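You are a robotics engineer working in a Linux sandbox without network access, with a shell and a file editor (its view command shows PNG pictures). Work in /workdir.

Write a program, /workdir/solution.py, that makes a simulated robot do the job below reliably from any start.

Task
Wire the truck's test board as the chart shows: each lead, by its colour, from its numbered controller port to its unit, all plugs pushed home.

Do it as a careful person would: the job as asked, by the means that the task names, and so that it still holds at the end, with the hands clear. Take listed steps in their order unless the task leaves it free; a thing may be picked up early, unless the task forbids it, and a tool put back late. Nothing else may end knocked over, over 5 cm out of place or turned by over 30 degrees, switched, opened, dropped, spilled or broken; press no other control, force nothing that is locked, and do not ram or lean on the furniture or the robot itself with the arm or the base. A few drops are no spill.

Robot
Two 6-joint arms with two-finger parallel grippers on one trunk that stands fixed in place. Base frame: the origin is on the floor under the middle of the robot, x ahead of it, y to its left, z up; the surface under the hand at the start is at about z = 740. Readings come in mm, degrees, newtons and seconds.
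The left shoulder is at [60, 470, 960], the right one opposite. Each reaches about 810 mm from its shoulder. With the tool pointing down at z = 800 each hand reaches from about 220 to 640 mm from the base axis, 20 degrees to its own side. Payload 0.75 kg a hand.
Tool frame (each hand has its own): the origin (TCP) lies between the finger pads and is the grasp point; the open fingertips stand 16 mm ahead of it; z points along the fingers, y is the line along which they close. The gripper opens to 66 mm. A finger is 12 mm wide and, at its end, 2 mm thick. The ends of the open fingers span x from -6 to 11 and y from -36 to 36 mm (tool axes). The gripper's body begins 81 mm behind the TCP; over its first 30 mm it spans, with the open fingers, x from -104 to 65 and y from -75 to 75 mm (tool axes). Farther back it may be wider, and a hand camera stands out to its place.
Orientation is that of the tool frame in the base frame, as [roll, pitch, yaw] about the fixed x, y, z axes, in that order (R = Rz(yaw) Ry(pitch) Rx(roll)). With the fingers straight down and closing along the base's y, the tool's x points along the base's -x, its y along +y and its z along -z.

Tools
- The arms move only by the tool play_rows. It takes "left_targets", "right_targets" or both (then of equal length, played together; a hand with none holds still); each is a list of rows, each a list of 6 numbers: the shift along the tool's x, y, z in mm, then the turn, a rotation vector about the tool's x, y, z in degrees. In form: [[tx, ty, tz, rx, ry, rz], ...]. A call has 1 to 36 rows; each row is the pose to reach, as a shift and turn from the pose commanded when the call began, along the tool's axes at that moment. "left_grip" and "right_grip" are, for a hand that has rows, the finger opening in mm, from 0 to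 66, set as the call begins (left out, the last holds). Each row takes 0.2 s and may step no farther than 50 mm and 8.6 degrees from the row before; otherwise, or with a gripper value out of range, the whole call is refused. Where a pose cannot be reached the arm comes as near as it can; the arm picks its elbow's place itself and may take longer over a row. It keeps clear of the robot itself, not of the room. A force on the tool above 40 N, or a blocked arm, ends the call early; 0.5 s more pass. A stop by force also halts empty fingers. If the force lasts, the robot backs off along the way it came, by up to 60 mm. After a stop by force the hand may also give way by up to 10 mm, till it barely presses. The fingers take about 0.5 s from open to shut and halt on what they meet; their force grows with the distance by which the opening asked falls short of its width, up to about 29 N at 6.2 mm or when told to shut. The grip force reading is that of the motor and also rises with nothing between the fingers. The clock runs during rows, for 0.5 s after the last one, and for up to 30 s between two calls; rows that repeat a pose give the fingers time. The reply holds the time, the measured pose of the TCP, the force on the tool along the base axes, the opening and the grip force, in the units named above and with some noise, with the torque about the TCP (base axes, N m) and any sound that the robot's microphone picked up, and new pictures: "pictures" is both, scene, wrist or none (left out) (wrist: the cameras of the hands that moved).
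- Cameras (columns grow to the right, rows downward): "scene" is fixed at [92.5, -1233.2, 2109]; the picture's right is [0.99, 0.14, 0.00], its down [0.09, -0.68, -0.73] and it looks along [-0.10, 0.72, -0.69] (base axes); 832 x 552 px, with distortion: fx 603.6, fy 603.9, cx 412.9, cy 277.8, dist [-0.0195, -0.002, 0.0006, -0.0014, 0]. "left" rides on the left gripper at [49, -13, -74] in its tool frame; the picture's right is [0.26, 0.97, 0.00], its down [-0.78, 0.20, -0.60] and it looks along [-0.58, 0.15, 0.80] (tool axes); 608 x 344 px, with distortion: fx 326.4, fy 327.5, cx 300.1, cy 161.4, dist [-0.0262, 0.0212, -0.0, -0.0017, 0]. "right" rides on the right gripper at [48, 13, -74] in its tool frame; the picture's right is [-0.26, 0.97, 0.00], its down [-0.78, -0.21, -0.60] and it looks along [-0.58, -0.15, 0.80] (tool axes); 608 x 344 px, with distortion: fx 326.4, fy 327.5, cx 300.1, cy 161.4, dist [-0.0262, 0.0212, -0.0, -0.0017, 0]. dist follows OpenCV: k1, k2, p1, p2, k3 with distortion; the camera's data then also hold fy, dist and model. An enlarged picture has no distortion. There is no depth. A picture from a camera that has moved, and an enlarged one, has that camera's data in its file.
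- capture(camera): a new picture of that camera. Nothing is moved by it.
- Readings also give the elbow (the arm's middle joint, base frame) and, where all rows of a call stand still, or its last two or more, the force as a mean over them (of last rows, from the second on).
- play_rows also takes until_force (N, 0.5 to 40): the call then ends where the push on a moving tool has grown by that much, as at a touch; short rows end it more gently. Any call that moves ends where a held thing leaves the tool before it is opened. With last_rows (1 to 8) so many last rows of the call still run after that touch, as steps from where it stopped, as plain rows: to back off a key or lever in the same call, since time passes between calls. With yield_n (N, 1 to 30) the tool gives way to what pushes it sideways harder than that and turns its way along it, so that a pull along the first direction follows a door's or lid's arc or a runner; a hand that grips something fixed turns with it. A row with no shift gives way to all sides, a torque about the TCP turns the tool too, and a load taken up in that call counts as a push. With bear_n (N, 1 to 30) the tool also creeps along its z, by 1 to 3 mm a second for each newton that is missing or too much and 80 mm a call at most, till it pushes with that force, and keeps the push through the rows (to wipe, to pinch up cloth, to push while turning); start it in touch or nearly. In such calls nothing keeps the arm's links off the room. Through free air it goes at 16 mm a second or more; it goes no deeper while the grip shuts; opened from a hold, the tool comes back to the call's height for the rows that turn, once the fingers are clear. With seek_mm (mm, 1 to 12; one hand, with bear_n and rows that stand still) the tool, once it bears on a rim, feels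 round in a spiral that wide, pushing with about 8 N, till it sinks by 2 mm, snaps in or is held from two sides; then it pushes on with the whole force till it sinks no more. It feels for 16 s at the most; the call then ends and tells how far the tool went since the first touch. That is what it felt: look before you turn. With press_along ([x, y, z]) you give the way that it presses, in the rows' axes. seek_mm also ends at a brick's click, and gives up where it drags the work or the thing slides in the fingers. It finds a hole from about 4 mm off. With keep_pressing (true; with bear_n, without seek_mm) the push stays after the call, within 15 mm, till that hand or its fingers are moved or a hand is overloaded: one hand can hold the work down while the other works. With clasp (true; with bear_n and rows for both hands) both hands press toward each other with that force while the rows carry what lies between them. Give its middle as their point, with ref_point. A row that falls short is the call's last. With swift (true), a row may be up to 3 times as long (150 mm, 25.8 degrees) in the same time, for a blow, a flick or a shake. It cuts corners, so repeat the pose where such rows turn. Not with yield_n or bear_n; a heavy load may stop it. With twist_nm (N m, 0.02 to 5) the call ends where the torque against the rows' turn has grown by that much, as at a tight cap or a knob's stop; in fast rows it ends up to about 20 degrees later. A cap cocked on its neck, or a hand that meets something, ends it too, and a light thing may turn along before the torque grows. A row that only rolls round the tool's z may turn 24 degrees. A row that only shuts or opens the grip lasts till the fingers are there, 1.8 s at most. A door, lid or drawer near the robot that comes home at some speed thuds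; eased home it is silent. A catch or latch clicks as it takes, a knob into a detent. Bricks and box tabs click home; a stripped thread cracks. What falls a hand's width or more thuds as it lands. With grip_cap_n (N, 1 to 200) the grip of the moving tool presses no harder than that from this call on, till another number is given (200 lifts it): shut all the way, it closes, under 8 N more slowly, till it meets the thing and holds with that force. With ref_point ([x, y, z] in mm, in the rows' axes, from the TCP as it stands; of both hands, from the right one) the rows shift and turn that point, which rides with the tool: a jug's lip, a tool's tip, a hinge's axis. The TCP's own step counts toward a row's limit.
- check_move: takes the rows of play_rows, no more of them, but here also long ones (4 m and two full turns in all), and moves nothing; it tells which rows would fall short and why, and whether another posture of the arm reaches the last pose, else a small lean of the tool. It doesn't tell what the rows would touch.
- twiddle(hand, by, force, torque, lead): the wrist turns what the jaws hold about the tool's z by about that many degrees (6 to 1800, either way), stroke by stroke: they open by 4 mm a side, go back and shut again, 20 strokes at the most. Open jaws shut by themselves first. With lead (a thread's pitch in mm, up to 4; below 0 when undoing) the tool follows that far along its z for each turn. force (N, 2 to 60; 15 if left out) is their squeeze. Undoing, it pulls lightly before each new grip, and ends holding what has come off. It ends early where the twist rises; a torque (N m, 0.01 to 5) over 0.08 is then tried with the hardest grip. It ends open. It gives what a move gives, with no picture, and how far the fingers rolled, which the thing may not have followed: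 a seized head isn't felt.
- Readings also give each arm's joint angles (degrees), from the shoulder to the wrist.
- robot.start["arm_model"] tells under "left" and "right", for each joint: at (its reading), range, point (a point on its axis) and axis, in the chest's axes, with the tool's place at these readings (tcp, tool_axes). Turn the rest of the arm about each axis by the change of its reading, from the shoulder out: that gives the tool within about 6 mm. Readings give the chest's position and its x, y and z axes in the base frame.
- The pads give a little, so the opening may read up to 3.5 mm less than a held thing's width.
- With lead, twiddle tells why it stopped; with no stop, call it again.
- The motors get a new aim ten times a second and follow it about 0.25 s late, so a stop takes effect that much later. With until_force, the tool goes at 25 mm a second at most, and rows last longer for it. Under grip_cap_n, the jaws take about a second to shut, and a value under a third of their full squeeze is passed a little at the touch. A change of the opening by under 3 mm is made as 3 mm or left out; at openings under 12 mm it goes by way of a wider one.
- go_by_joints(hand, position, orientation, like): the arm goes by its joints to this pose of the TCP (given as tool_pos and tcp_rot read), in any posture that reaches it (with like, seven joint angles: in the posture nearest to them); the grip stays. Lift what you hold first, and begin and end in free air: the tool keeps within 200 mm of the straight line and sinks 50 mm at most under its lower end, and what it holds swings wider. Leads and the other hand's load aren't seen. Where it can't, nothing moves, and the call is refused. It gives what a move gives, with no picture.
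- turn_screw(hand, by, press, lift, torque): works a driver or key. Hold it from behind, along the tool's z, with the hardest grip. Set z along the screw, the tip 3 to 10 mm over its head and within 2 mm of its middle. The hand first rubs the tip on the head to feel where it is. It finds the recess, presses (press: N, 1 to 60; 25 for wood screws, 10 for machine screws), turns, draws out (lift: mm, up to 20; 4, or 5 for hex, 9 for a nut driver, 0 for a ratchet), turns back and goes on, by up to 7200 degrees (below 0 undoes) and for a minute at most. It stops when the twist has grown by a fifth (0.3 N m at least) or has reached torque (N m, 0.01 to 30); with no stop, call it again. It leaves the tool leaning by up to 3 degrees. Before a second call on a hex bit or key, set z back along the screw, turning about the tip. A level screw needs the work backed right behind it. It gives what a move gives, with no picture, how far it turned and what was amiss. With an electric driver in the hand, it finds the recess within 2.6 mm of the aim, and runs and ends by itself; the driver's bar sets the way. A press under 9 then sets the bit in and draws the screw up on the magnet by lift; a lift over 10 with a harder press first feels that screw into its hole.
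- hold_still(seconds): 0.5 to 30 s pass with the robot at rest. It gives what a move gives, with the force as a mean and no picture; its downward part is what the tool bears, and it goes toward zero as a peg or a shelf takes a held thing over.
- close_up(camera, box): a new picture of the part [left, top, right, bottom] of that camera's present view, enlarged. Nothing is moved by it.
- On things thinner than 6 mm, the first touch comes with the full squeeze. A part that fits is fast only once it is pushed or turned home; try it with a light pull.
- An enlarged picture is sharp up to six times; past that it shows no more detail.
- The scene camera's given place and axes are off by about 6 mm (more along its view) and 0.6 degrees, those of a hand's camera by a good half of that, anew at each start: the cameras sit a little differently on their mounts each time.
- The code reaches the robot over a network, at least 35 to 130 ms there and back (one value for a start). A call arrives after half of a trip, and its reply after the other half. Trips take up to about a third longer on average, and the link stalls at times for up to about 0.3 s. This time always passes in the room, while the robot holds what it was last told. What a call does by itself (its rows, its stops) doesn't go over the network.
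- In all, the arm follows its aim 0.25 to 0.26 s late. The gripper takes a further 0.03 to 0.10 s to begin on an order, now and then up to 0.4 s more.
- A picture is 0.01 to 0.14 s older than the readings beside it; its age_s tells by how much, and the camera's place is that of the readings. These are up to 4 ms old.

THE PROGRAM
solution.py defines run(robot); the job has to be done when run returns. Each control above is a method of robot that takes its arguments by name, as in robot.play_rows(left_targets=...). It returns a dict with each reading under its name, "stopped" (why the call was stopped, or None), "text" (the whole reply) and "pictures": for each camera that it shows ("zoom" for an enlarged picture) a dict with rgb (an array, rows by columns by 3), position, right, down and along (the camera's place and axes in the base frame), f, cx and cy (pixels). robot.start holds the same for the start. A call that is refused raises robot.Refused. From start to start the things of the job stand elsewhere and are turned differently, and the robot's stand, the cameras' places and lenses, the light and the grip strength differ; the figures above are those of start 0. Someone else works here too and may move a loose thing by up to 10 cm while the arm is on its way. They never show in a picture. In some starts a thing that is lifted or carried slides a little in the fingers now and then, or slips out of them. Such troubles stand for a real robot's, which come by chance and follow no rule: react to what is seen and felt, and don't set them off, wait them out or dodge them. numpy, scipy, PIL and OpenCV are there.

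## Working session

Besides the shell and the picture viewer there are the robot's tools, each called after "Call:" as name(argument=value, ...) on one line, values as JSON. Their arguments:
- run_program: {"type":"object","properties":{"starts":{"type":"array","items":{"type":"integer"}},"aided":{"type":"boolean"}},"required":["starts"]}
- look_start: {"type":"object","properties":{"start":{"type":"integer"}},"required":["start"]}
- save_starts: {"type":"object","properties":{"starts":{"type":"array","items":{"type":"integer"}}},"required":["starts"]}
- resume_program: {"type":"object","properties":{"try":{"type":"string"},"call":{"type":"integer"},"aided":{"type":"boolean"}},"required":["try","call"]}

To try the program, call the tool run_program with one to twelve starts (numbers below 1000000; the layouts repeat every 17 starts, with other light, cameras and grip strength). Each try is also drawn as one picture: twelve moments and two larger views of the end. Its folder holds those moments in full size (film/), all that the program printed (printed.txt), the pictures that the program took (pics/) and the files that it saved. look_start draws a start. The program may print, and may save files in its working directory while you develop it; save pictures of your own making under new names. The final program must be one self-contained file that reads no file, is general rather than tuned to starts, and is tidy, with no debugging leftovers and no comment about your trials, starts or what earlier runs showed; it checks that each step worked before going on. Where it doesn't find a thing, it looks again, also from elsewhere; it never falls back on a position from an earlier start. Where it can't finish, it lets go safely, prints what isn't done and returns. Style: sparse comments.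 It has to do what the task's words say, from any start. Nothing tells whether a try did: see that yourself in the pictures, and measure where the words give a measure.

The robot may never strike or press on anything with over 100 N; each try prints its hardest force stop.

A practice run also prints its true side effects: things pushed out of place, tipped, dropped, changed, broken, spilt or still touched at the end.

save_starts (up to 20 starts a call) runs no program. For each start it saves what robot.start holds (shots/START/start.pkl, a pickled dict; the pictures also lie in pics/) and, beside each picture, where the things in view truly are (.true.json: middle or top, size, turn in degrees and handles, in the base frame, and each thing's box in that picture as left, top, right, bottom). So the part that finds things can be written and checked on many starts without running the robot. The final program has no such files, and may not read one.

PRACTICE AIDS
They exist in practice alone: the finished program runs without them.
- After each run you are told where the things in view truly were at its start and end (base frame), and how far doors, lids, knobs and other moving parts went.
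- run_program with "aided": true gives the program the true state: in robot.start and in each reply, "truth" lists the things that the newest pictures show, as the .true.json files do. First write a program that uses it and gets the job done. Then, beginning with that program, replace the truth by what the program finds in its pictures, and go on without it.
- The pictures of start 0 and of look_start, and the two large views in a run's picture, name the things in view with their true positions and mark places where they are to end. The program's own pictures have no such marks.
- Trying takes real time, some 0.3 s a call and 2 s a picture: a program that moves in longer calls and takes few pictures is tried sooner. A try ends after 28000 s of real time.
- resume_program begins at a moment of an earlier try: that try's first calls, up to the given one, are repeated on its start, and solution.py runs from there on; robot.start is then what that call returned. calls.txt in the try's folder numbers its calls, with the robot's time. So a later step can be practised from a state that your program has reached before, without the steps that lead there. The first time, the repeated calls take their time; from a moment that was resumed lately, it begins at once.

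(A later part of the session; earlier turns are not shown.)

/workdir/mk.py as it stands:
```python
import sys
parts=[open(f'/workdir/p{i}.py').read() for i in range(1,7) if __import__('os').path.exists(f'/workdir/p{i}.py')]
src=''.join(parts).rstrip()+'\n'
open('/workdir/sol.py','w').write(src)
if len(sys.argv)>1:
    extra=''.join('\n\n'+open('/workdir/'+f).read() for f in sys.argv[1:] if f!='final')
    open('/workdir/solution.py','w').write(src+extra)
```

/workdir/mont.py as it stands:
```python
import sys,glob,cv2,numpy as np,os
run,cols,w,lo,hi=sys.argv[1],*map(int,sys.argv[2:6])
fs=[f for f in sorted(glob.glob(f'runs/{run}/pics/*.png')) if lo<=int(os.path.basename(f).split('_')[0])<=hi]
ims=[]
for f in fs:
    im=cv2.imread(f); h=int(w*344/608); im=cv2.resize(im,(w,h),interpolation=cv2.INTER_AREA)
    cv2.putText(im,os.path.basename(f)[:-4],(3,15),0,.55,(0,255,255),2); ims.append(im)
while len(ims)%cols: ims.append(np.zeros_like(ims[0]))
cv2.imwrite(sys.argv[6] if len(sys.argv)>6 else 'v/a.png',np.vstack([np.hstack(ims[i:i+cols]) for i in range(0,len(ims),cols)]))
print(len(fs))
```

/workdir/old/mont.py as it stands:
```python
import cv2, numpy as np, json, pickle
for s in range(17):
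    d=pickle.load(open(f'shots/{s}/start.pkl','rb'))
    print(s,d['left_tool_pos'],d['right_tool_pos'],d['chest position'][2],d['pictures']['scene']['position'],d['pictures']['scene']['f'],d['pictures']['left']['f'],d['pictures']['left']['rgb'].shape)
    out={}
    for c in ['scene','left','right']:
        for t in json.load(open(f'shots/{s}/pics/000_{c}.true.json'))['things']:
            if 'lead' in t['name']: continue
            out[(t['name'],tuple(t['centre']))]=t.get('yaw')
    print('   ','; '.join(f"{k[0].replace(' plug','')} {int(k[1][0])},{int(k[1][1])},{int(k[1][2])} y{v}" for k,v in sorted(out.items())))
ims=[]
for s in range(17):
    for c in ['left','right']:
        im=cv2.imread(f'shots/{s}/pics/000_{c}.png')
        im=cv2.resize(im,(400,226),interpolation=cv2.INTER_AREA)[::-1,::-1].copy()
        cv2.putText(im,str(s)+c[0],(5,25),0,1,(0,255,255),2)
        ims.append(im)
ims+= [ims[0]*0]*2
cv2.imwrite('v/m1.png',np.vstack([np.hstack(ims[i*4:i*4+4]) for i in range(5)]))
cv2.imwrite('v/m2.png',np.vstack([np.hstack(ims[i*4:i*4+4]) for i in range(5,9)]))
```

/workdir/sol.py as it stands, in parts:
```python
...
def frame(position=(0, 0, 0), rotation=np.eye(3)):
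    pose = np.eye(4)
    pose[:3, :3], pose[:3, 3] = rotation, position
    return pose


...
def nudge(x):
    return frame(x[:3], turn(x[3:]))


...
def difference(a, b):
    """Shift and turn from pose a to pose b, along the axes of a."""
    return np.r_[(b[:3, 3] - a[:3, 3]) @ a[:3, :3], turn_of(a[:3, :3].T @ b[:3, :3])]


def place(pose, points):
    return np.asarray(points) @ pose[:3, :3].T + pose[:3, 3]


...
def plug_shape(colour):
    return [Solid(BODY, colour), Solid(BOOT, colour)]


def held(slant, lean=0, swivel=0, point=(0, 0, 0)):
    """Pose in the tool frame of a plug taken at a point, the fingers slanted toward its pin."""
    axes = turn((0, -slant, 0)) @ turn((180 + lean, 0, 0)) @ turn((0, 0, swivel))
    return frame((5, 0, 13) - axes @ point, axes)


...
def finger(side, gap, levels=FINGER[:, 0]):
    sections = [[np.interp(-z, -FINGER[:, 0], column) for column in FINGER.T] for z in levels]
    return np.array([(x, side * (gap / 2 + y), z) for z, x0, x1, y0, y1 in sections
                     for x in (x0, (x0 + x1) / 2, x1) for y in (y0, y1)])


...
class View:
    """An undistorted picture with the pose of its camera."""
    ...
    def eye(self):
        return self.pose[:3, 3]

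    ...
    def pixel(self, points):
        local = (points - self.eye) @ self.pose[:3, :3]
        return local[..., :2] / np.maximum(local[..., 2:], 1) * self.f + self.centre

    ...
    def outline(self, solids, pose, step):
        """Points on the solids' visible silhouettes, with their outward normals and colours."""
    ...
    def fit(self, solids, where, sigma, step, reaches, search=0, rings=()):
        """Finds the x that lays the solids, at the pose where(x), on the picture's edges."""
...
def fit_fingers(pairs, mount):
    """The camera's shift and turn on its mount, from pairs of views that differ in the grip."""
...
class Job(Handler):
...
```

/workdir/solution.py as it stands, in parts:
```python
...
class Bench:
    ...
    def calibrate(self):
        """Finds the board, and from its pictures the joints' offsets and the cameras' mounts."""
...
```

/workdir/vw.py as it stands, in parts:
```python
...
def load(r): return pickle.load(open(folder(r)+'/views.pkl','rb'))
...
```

View /workdir/v/a.png

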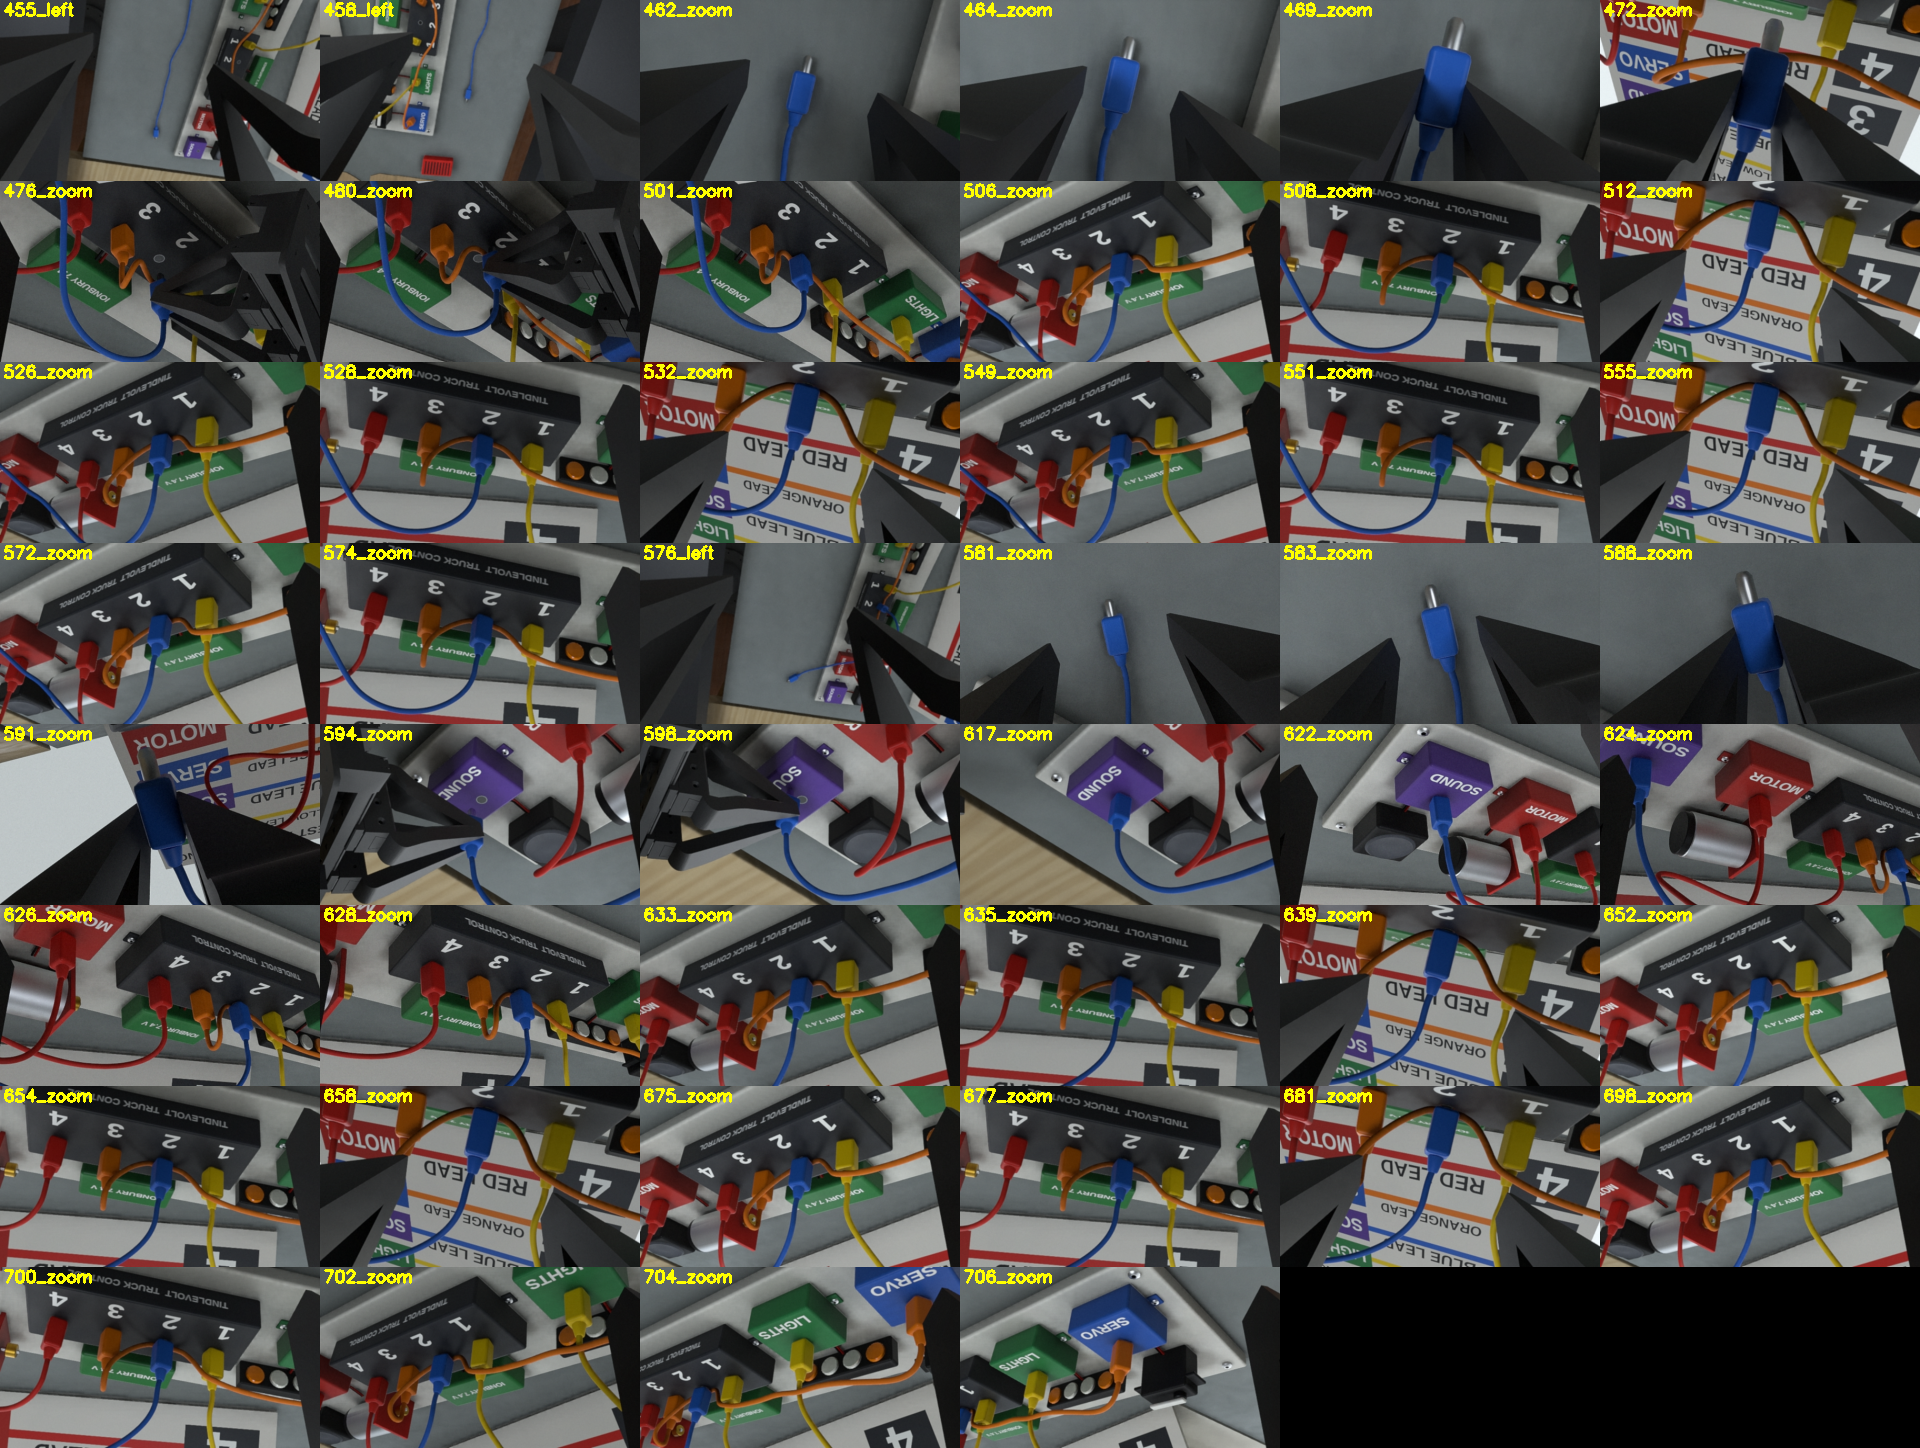

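View /workdir/v/b.png

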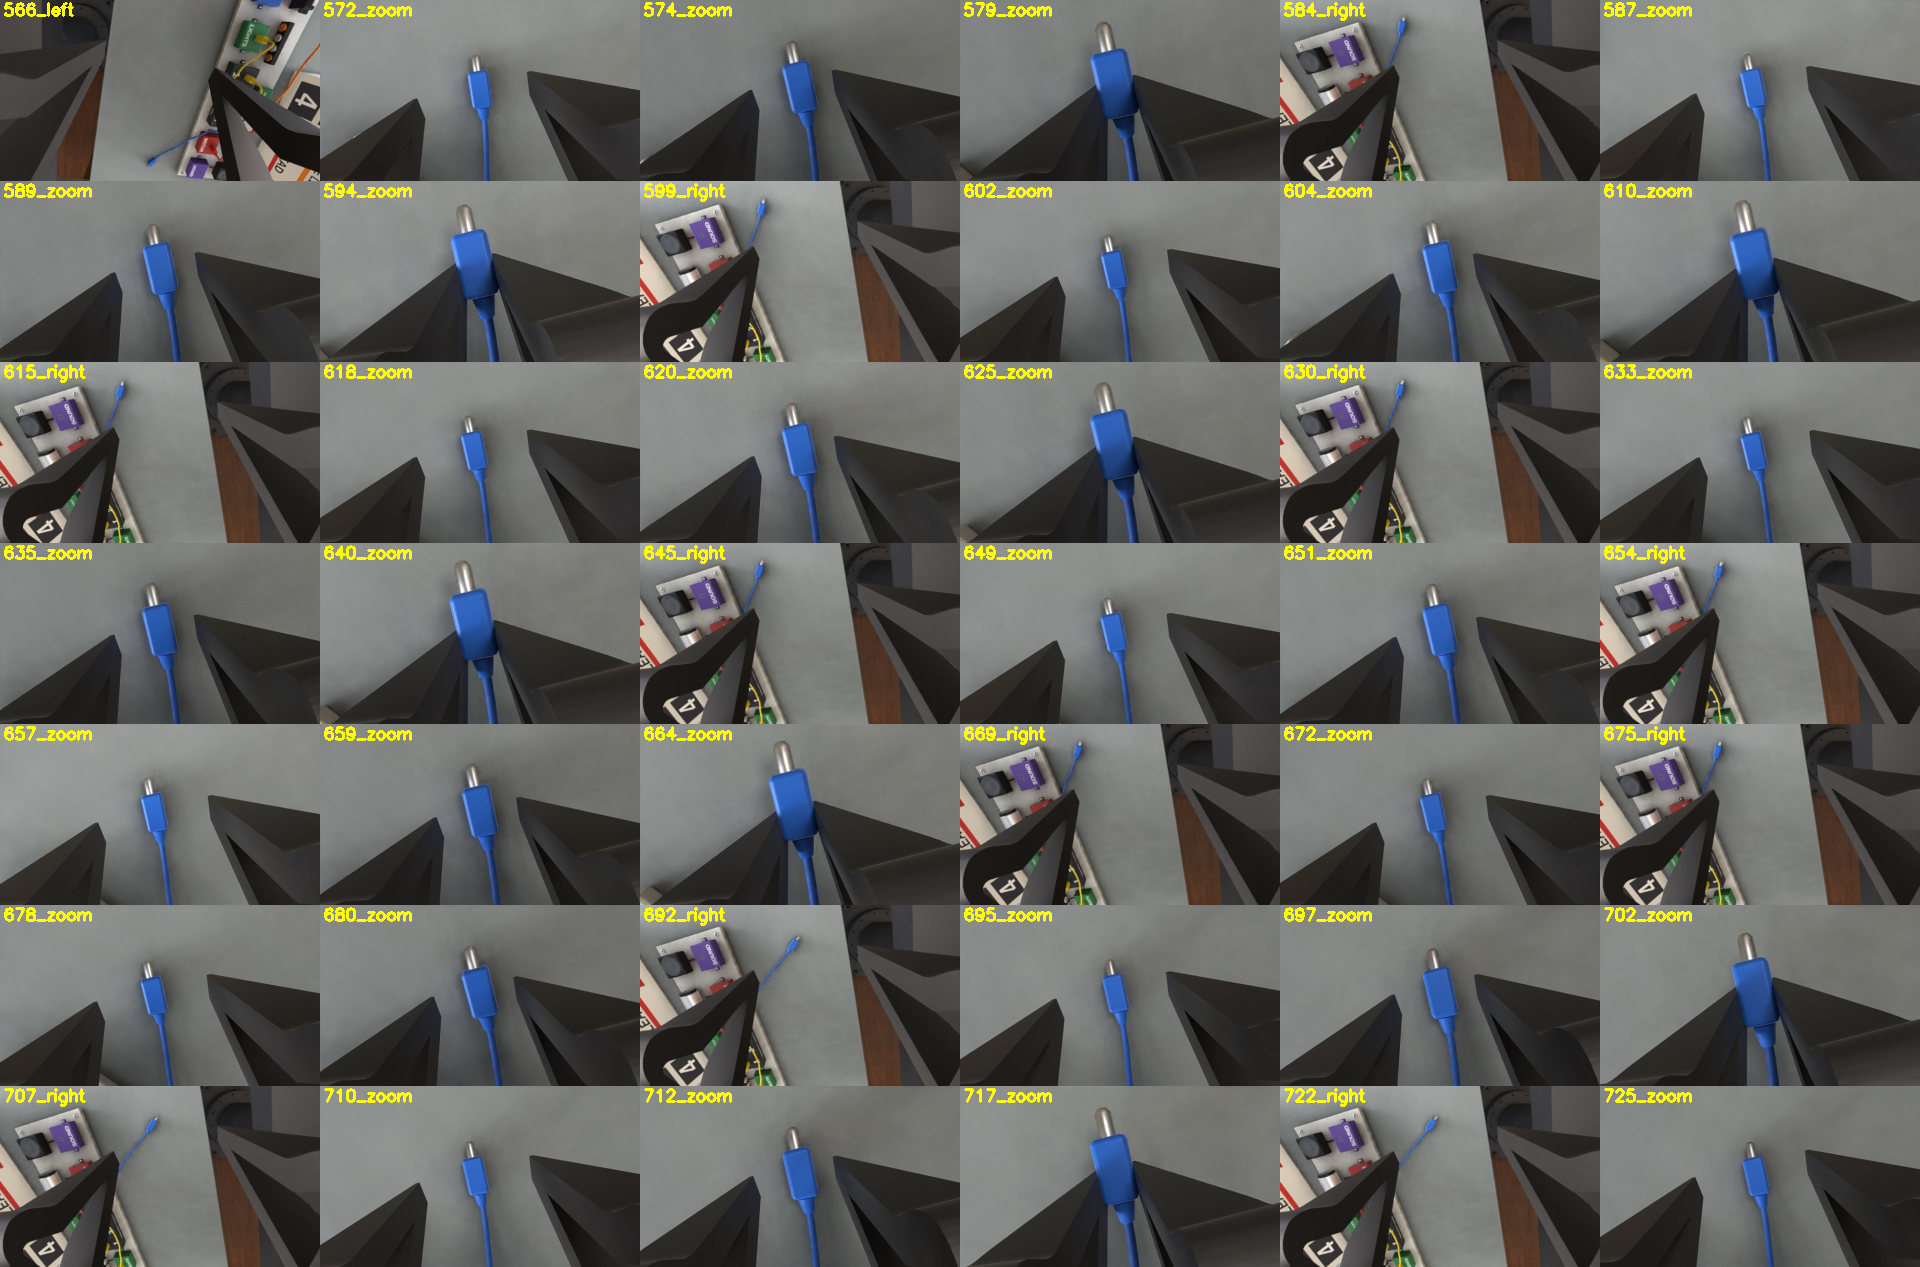

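```bash
cd /workdir && python mont.py 043_start139 5 380 360 535 v/b.png; grep -n go_by runs/043_start139/calls.txt | tr '\n' ';'
```

```text
37
2:2 4.9 s go_by_joints;28:28 48.1 s go_by_joints;56:56 98.6 s go_by_joints;60:60 108.7 s go_by_joints;64:64 120.0 s go_by_joints;68:68 129.0 s go_by_joints;72:72 137.9 s go_by_joints;76:76 149.2 s go_by_joints;80:80 156.9 s go_by_joints;90:90 179.3 s go_by_joints;100:100 203.5 s go_by_joints;139:139 275.5 s go_by_joints;185:185 367.8 s go_by_joints;196:196 394.1 s go_by_joints;206:206 418.1 s go_by_joints;246:246 490.6 s go_by_joints;291:291 583.8 s go_by_joints;302:302 609.8 s go_by_joints;312:312 633.1 s go_by_joints;352:352 704.6 s go_by_joints;357:357 719.8 s go_by_joints;375:375 755.5 s go_by_joints;414:414 826.2 s go_by_joints;422:422 850.9 s go_by_joints;467:467 948.8 s go_by_joints;508:508 1023.5 s go_by_joints;515:515 1040.9 s go_by_joints;764:764 1434.9 s go_by_joints;802:802 1498.9 s go_by_joints;
```

View /workdir/v/b.png

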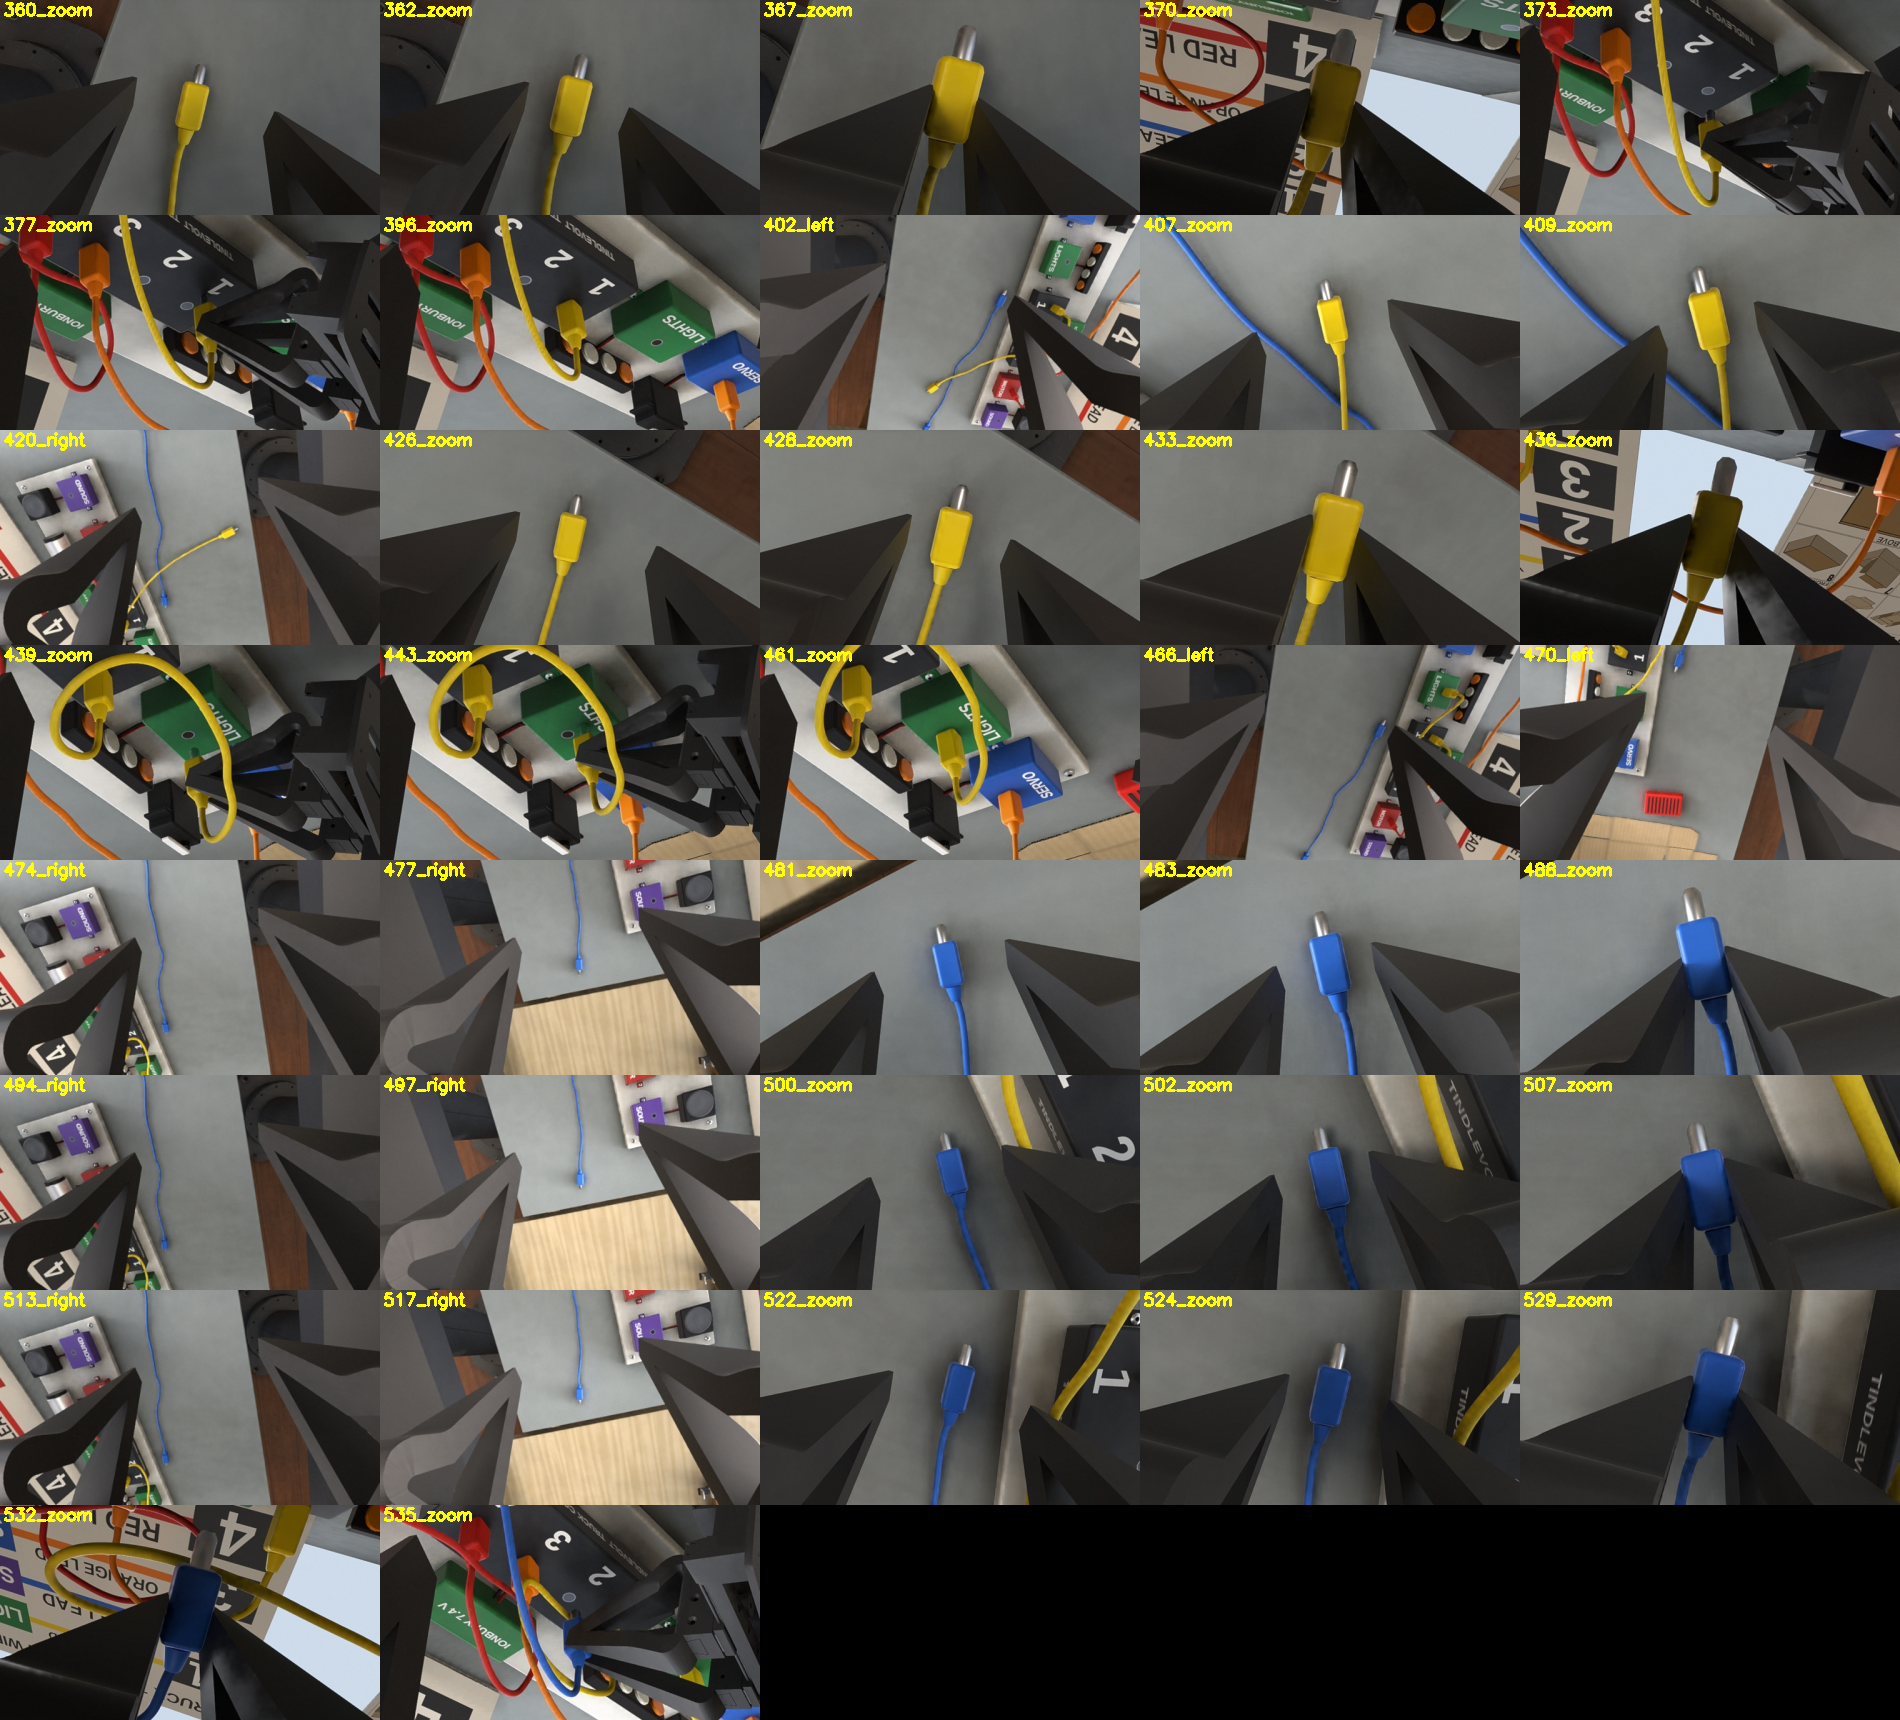

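```bash
cd /workdir && cat runs/043_start139/pics/488_zoom.json | head -c 900; echo; ls runs/043_start139/pics/*.png | sed 's/.*\///; s/.png//' | sort -n | head -50 | tr '\n' ' '; cat > t11.py <<'EOF'
import json, glob, os, sys
exec(open('/workdir/sol.py').read())
np.set_printoptions(precision=2, suppress=True, linewidth=170)
import pickle
class R:
    start=pickle.load(open('/workdir/shots/4/start.pkl','rb'))
    class Refused(Exception): pass
def pic(run,name):
    d=json.load(open(f'runs/{run}/pics/{name}.json')); d['rgb']=cv2.imread(f'runs/{run}/pics/{name}.png')[...,::-1].copy(); return d
def names(run): return sorted((os.path.basename(f)[:-4] for f in glob.glob(f'runs/{run}/pics/*.png')),key=lambda n:int(n.split('_')[0]))
EOF
```

```text
{"position": [380.5, -237.9, 852.3], "right": [-0.9056, 0.397, -0.1495], "down": [0.3817, 0.9164, 0.1207], "along": [0.1848, 0.0521, -0.9814], "f": 582.8, "cx": 276.6, "cy": 254.6, "age_s": 0.017}
000_left 000_right 000_scene 005_left 007_left 010_left 012_left 015_left 017_left 020_left 022_left 024_left 027_left 030_left 032_left 037_right 040_right 042_right 045_right 047_right 049_right 052_right 054_right 056_right 059_right 062_right 064_right 067_right 072_left 078_right 083_left 088_right 093_left 098_right 103_left 104_zoom 105_zoom 106_zoom 110_left 115_right 116_zoom 117_zoom 118_zoom 122_right 128_zoom 130_zoom 135_zoom 139_zoom 143_zoom 147_zoom 
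```

```bash
cd /workdir && cat > t12.py <<'EOF'
exec(open('/workdir/t11.py').read())
run='043_start139'
job=Job(R()); arm=job.arms[1]
def V(n,gap):
    v=View(pic(run,n)); v.gap=gap; return v
ns=['037_right','040_right','042_right','045_right','047_right','049_right','052_right','054_right','056_right','059_right','062_right','064_right']
pairs=[]
for a,b in zip(ns[::2],ns[1::2]):
    pairs.append((V(a,66.1),V(b,34))); f=fit_fingers(pairs,arm.given_mount); print(f.x,f.support,f.count)
mount=arm.given_mount@nudge(f.x)
ims=[]
for n in ['488_zoom','507_zoom','579_zoom','594_zoom','610_zoom','664_zoom','702_zoom','717_zoom']:
    view=V(n,11); view.pose=mount; view.tool=np.eye(4); view.blockers=[finger(-arm.side,11)]
    expected=held(28)
    fits=[view.fit(plug_shape('blue'),lambda x: g@nudge(x),(4,.7,1.5,1,3,1),1,(12,7,4,3),search=24) for g in [expected@frame((a,0,0)) for a in (0,-7,7)]]
    best=max(fits,key=lambda f:f.count)
    print(n,[(round(f.support,2),f.count) for f in fits],difference(expected,best.pose))
    im=view.rgb[...,::-1].copy()
    for pose,c in ((best.pose,(0,255,0)),(expected,(0,255,255))):
        pts,_,_=view.outline(plug_shape('blue'),pose,1)
        for p in view.pixel(place(pose,pts)): cv2.circle(im,tuple(int(t) for t in p),1,c,-1)
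    for s in (1,-1):
        cv2.polylines(im,[cv2.convexHull(view.pixel(finger(s,11,(16,-22.4))).astype(np.int32))],True,(0,0,255))
    ims.append(im)
cv2.imwrite('v/a.png',np.vstack([np.hstack(ims[:3]),np.hstack(ims[3:6])]))
EOF
python t12.py
```

```text
[-4.53 -0.49 -8.23  0.27 -0.5  -0.14] 0.5368852459016393 131
[-4.73 -0.73 -7.55  0.22 -0.43 -0.19] 0.5483870967741935 136
[-5.16 -0.13 -9.34  0.26 -0.18 -0.09] 0.5789473684210527 143
[-5.25 -0.36 -8.98  0.2  -0.14 -0.1 ] 0.611336032388664 151
[-5.24 -0.35 -9.07  0.21 -0.15 -0.11] 0.6411290322580645 159
[-5.3  -0.33 -8.87  0.25 -0.11 -0.11] 0.6532258064516129 162
488_zoom [(0.99, 87), (0.21, 22), (0.97, 94)] [ 2.8   0.25 -1.7  -0.87  1.77  0.34]
507_zoom [(0.92, 82), (0.91, 80), (0.23, 22)] [-2.9   0.11 -1.31 -0.38  1.8  -0.13]
579_zoom [(0.98, 87), (0.16, 17), (0.98, 87)] [ 3.67  0.29 -0.67 -0.7  -5.18  0.19]
594_zoom [(0.98, 84), (0.26, 24), (0.98, 84)] [ 2.71  0.24 -0.87  0.03 -2.1   0.41]
610_zoom [(0.98, 88), (0.15, 16), (0.98, 87)] [  4.67   0.32  -0.39  -1.   -10.51  -0.28]
664_zoom [(0.97, 86), (0.2, 22), (0.98, 87)] [ 5.49  0.39 -0.91 -1.58 -6.85  0.44]
702_zoom [(0.99, 89), (0.17, 19), (0.99, 88)] [ 1.3   0.23 -0.93  0.03 -1.34  0.01]
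717_zoom [(0.99, 87), (0.26, 24), (0.99, 87)] [ 3.74  0.27 -0.43 -0.55 -5.8   0.43]
```

View /workdir/v/a.png

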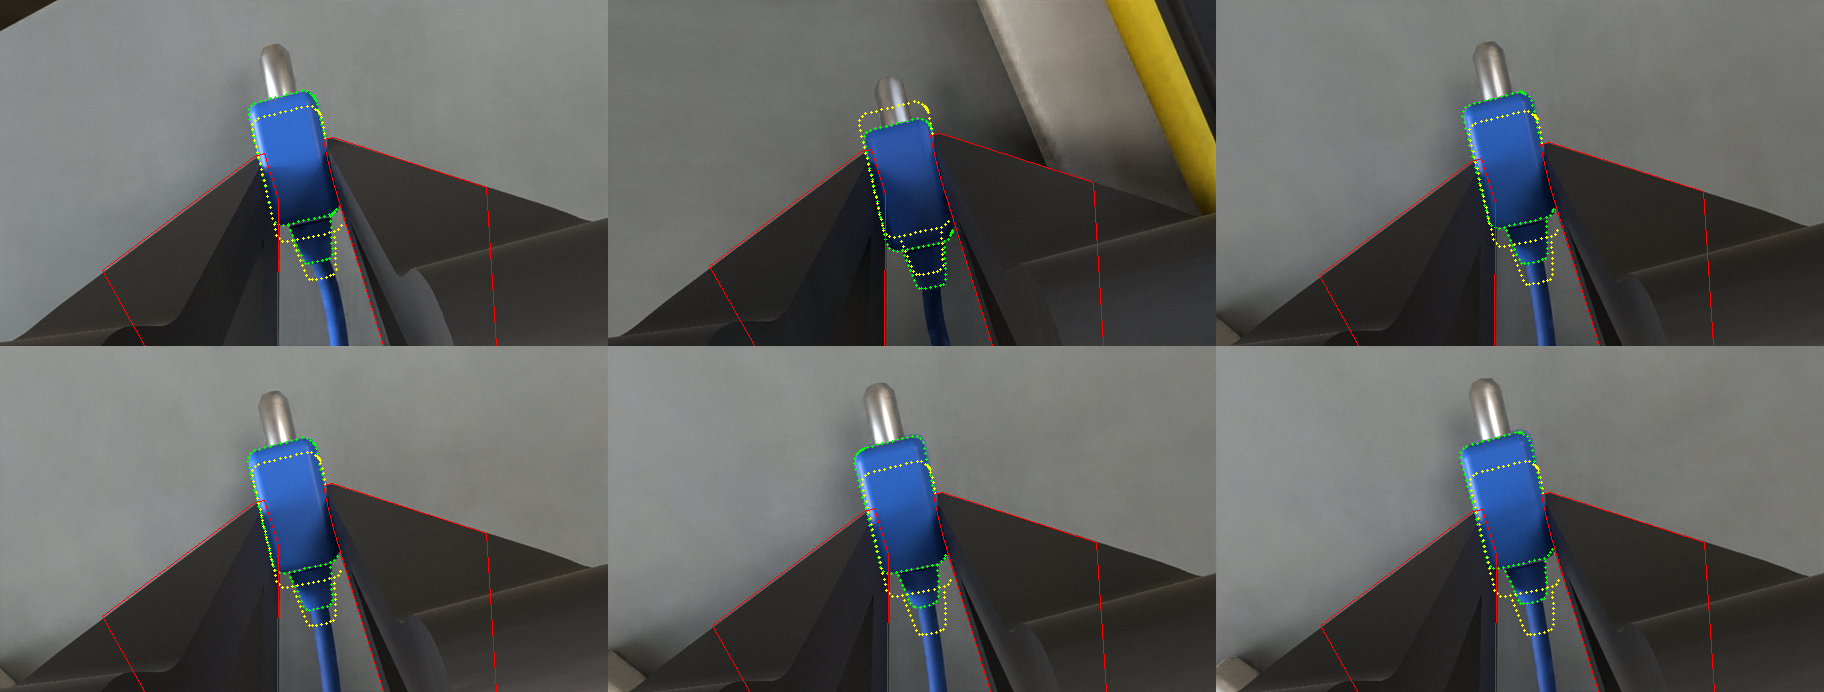

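```bash
cd /workdir && cat > e10.py <<'EOF'
def _run(robot):
    job = Job(robot)
    print(job.calibrate())
    for a in job.arms: print(a.offsets, difference(a.given_mount, a.mount))
EOF
python mk.py dev.py dev2.py e10.py; tail -5 solution.py
```

```text
def _run(robot):
    job = Job(robot)
    print(job.calibrate())
    for a in job.arms: print(a.offsets, difference(a.given_mount, a.mount))
```

Call:
run_program(starts=[139,98])

```text
start 139: the program ran to its end; ended at 85 s after 52 calls; force stops 0; side effects: none; picture: runs/044_start139/film.png
truly, at the start (base frame, mm): orange lead middle [343.0, 144.0, 743.0]; orange plug middle [333.0, 316.0, 746.0], turned -77.0 degrees; orange plug middle [352.0, -29.0, 746.0], turned -106.0 degrees; yellow lead middle [325.0, -37.0, 743.0]; yellow plug middle [349.0, -208.0, 746.0], turned -101.0 degrees; red lead middle [408.0, 74.0, 743.0]; red plug middle [371.0, 241.0, 746.0], turned -38.0 degrees; red plug middle [450.0, -93.0, 746.0], turned -80.0 degrees; blue lead middle [419.0, -77.0, 743.0]; blue plug middle [452.0, 92.0, 746.0], turned -83.0 degrees; blue plug middle [384.0, -246.0, 746.0], turned -111.0 degrees; test board middle [555.0, 52.0, 768.0], turned -89.0 degrees; printed battery cover middle [430.0, 360.0, 749.0], turned -85.0 degrees; spares box right front ear middle [375.0, 437.0, 741.0], turned to -0.0 degrees (shut 90.0, open 0.0); spares box right side middle [464.0, 437.0, 741.0], turned to -0.0 degrees (shut 90.0, open 0.0)
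truly, at the end (base frame, mm): orange lead middle [343.0, 144.0, 743.0]; orange plug middle [333.0, 316.0, 746.0], turned -77.0 degrees; orange plug middle [352.0, -29.0, 746.0], turned -106.0 degrees; yellow lead middle [325.0, -37.0, 743.0]; yellow plug middle [299.0, 134.0, 746.0], turned -72.0 degrees; red lead middle [408.0, 74.0, 743.0]; red plug middle [371.0, 241.0, 746.0], turned -38.0 degrees; red plug middle [450.0, -93.0, 746.0], turned -80.0 degrees; blue lead middle [419.0, -77.0, 743.0]; blue plug middle [452.0, 92.0, 746.0], turned -83.0 degrees; blue plug middle [384.0, -246.0, 746.0], turned -111.0 degrees; test board middle [555.0, 52.0, 768.0], turned -89.0 degrees; wiring chart middle [776.0, -65.0, 873.0], turned -86.0 degrees; spares box right front ear middle [375.0, 437.0, 741.0], turned to -0.0 degrees (shut 90.0, open 0.0); spares box inner wall middle [316.0, 550.0, 741.0], turned to -0.0 degrees (shut 90.0, open 0.0); spares box wall top middle [345.0, 550.0, 741.0], turned to -0.0 degrees (shut 90.0, open 0.0)
truly, parts that move: spares box right front ear turns from 90 (shut) to 0 (open) degrees: -0 at the start, -0 to -0 on the way, -0 at the end; spares box right side turns from 90 (shut) to 0 (open) degrees: -0 at the start, -0 to -0 on the way, -0 at the end; spares box right back ear turns from 90 (shut) to 0 (open) degrees: 0 at the start, 0 to 0 on the way, 0 at the end; spares box inner wall turns from 90 (shut) to 0 (open) degrees: -0 at the start, -0 to -0 on the way, -0 at the end; spares box wall top turns from 90 (shut) to 0 (open) degrees: -0 at the start, -0 to -0 on the way, -0 at the end; spares box front wall turns from 90 (shut) to 0 (open) degrees: -0 at the start, -0 to -0 on the way, -0 at the end
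True
[-0.65  0.09  0.01  0.03  0.51 -0.3 ] [-0.04 -2.03 -4.76 -0.2  -0.21 -0.14]
[-0.15  0.01 -0.34  2.14 -1.33 -1.29] [-5.93 -0.46 -8.9   0.14  0.25  0.  ]
0 seated 79s cpu 12s

start 98: the program ran to its end; ended at 88 s after 56 calls; force stops 0; side effects: none; picture: runs/044_start98/film.png
truly, at the start (base frame, mm): orange lead middle [253.0, 130.0, 743.0]; orange plug middle [237.0, 302.0, 746.0], turned -75.0 degrees; yellow lead middle [280.0, 57.0, 743.0]; yellow plug middle [265.0, 229.0, 746.0], turned -75.0 degrees; red lead middle [378.0, 159.0, 743.0]; red plug middle [385.0, 332.0, 746.0], turned -68.0 degrees; blue lead middle [350.0, 18.0, 743.0]; blue plug middle [331.0, 190.0, 746.0], turned -64.0 degrees; blue plug middle [368.0, -154.0, 746.0], turned -101.0 degrees; printed battery cover middle [380.0, 410.0, 749.0], turned -85.0 degrees; test board middle [522.0, 38.0, 768.0], turned -91.0 degrees; spares box right side middle [414.0, 487.0, 741.0], turned to -0.0 degrees (shut 90.0, open 0.0); spares box right front ear middle [325.0, 487.0, 741.0], turned to -0.0 degrees (shut 90.0, open 0.0); spares box right back ear middle [502.0, 487.0, 741.0], turned to 0.0 degrees (shut 90.0, open 0.0); leaf spring middle [580.0, -424.0, 767.0], turned -90.0 degrees; spares box right lid wing middle [592.0, 497.0, 741.0], turned to 0.0 degrees (shut 90.0, open 0.0)
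truly, at the end (base frame, mm): orange lead middle [253.0, 130.0, 743.0]; orange plug middle [237.0, 302.0, 746.0], turned -75.0 degrees; orange plug middle [267.0, -42.0, 746.0], turned -104.0 degrees; yellow lead middle [280.0, 57.0, 743.0]; yellow plug middle [265.0, 229.0, 746.0], turned -75.0 degrees; yellow plug middle [293.0, -115.0, 746.0], turned -105.0 degrees; red lead middle [378.0, 159.0, 743.0]; red plug middle [385.0, 332.0, 746.0], turned -68.0 degrees; red plug middle [369.0, -13.0, 746.0], turned -121.0 degrees; blue lead middle [350.0, 18.0, 743.0]; blue plug middle [331.0, 190.0, 746.0], turned -64.0 degrees; blue plug middle [368.0, -154.0, 746.0], turned -101.0 degrees; test board middle [522.0, 38.0, 768.0], turned -91.0 degrees; printed battery cover middle [380.0, 410.0, 749.0], turned -85.0 degrees; wiring chart middle [741.0, 12.0, 873.0], turned -93.0 degrees; spares box right front ear middle [325.0, 487.0, 741.0], turned to -0.0 degrees (shut 90.0, open 0.0)
truly, parts that move: spares box right side turns from 90 (shut) to 0 (open) degrees: -0 at the start, -0 to -0 on the way, -0 at the end; spares box right front ear turns from 90 (shut) to 0 (open) degrees: -0 at the start, -0 to -0 on the way, -0 at the end; spares box right back ear turns from 90 (shut) to 0 (open) degrees: 0 at the start, 0 to 0 on the way, 0 at the end; spares box right lid wing turns from 90 (shut) to 0 (open) degrees: 0 at the start, 0 to 0 on the way, 0 at the end; spares box front wall turns from 90 (shut) to 0 (open) degrees: -0 at the start, -0 to -0 on the way, -0 at the end; spares box wall top turns from 90 (shut) to 0 (open) degrees: -0 at the start, -0 to -0 on the way, -0 at the end
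True
[-0.08  0.18  0.69 -1.12  0.87  1.35] [-1.12 -4.72  6.25 -0.26  0.4   0.02]
[ 0.03  0.69 -0.66  1.28  1.17 -4.27] [-0.41 -3.71 -2.6  -0.6   0.17  0.14]
0 seated 82s cpu 13s
```

```bash
cd /workdir && cat >> t12.py <<'EOF'
VS=pickle.load(open('runs/044_start139/views.pkl','rb'))
for v in VS[::4]: print(v['arm'],difference(v['tool']@v['mount'],v['pose']))
mount=arm.given_mount@nudge(np.array([-5.93,-0.46,-8.9,0.14,0.25,0]))
for n in ['488_zoom','507_zoom','579_zoom','594_zoom','610_zoom','664_zoom','702_zoom','717_zoom']:
  for gap in (10.8,):
    view=V(n,gap); view.pose=mount; view.tool=np.eye(4); view.blockers=[finger(-arm.side,gap)]
    expected=held(28)
    fits=[view.fit(plug_shape('blue'),lambda x: g@nudge(x),(4,.7,1.5,1,3,1),1,(12,7,4,3),search=24) for g in [expected@frame((a,0,0)) for a in (0,-7,7)]]
    best=max(fits,key=lambda f:f.count)
    print(n,[(round(f.support,2),f.count) for f in fits],difference(expected,best.pose))
EOF
python t12.py | tail -16; sed -n 455,475p runs/043_start139/calls.txt | tr '\n' ';'; echo; sed -n 436,454p runs/043_start139/calls.txt | tr '\n' ';'
```

```text
702_zoom [(0.99, 89), (0.17, 19), (0.99, 88)] [ 1.3   0.23 -0.93  0.03 -1.34  0.01]
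717_zoom [(0.99, 87), (0.26, 24), (0.99, 87)] [ 3.74  0.27 -0.43 -0.55 -5.8   0.43]
left [ 0.16 -0.03 -0.49 -0.1  -0.09 -0.02]
left [-0.02  0.4  -0.42 -0.09  0.   -0.02]
left [ 0.13  0.33 -0.13 -0.01 -0.08 -0.03]
right [-0.11  0.44  8.13 -0.01 -0.07 -0.06]
right [-0.19  0.41  8.4   0.05 -0.06 -0.05]
right [ 0.51  0.37  7.92 -0.11 -0.06 -0.1 ]
488_zoom [(0.99, 85), (0.25, 24), (0.99, 85)] [ 2.84  0.19 -1.21 -0.52 -2.06  0.06]
507_zoom [(0.93, 79), (0.93, 78), (0.21, 20)] [-3.02  0.05 -1.25 -0.68  2.31 -0.14]
579_zoom [(0.98, 86), (0.16, 17), (0.98, 86)] [ 3.57  0.23 -0.59 -0.87 -5.08  0.17]
594_zoom [(0.98, 84), (0.28, 31), (0.98, 84)] [ 2.62  0.18 -0.82 -0.16 -2.06  0.39]
610_zoom [(0.98, 85), (0.1, 11), (0.98, 87)] [  4.58   0.26  -0.37  -1.26 -10.31  -0.28]
664_zoom [(0.97, 87), (0.1, 11), (0.97, 87)] [  5.39   0.31  -0.36  -1.27 -10.72   0.04]
702_zoom [(0.99, 84), (0.18, 19), (0.99, 84)] [ 1.2   0.17 -0.85 -0.19 -1.17  0.01]
717_zoom [(0.99, 87), (0.4, 39), (0.99, 87)] [ 3.65  0.22 -0.39 -0.75 -5.68  0.41]
455 917.4 s play_rows;456 917.5 s close_up;457 919.1 s play_rows;458 920.5 s play_rows;459 923.4 s play_rows;460 931.3 s play_rows;461 932.9 s play_rows;462 933.1 s capture;463 941.2 s play_rows;464 942.5 s play_rows;465 942.6 s capture;466 948.0 s play_rows;467 948.8 s go_by_joints;468 954.1 s play_rows;469 955.6 s play_rows;470 955.7 s close_up;471 957.4 s play_rows;472 957.5 s close_up;473 959.4 s play_rows;474 961.0 s play_rows;475 962.6 s play_rows;
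436 883.8 s play_rows;437 885.2 s play_rows;438 885.4 s close_up;439 886.9 s play_rows;440 888.6 s play_rows;441 891.2 s play_rows;442 893.3 s play_rows;443 893.5 s capture;444 901.6 s play_rows;445 902.8 s play_rows;446 902.9 s capture;447 906.5 s play_rows;448 908.8 s play_rows;449 908.9 s close_up;450 910.5 s play_rows;451 910.7 s close_up;452 912.6 s play_rows;453 914.2 s play_rows;454 915.9 s play_rows;
```

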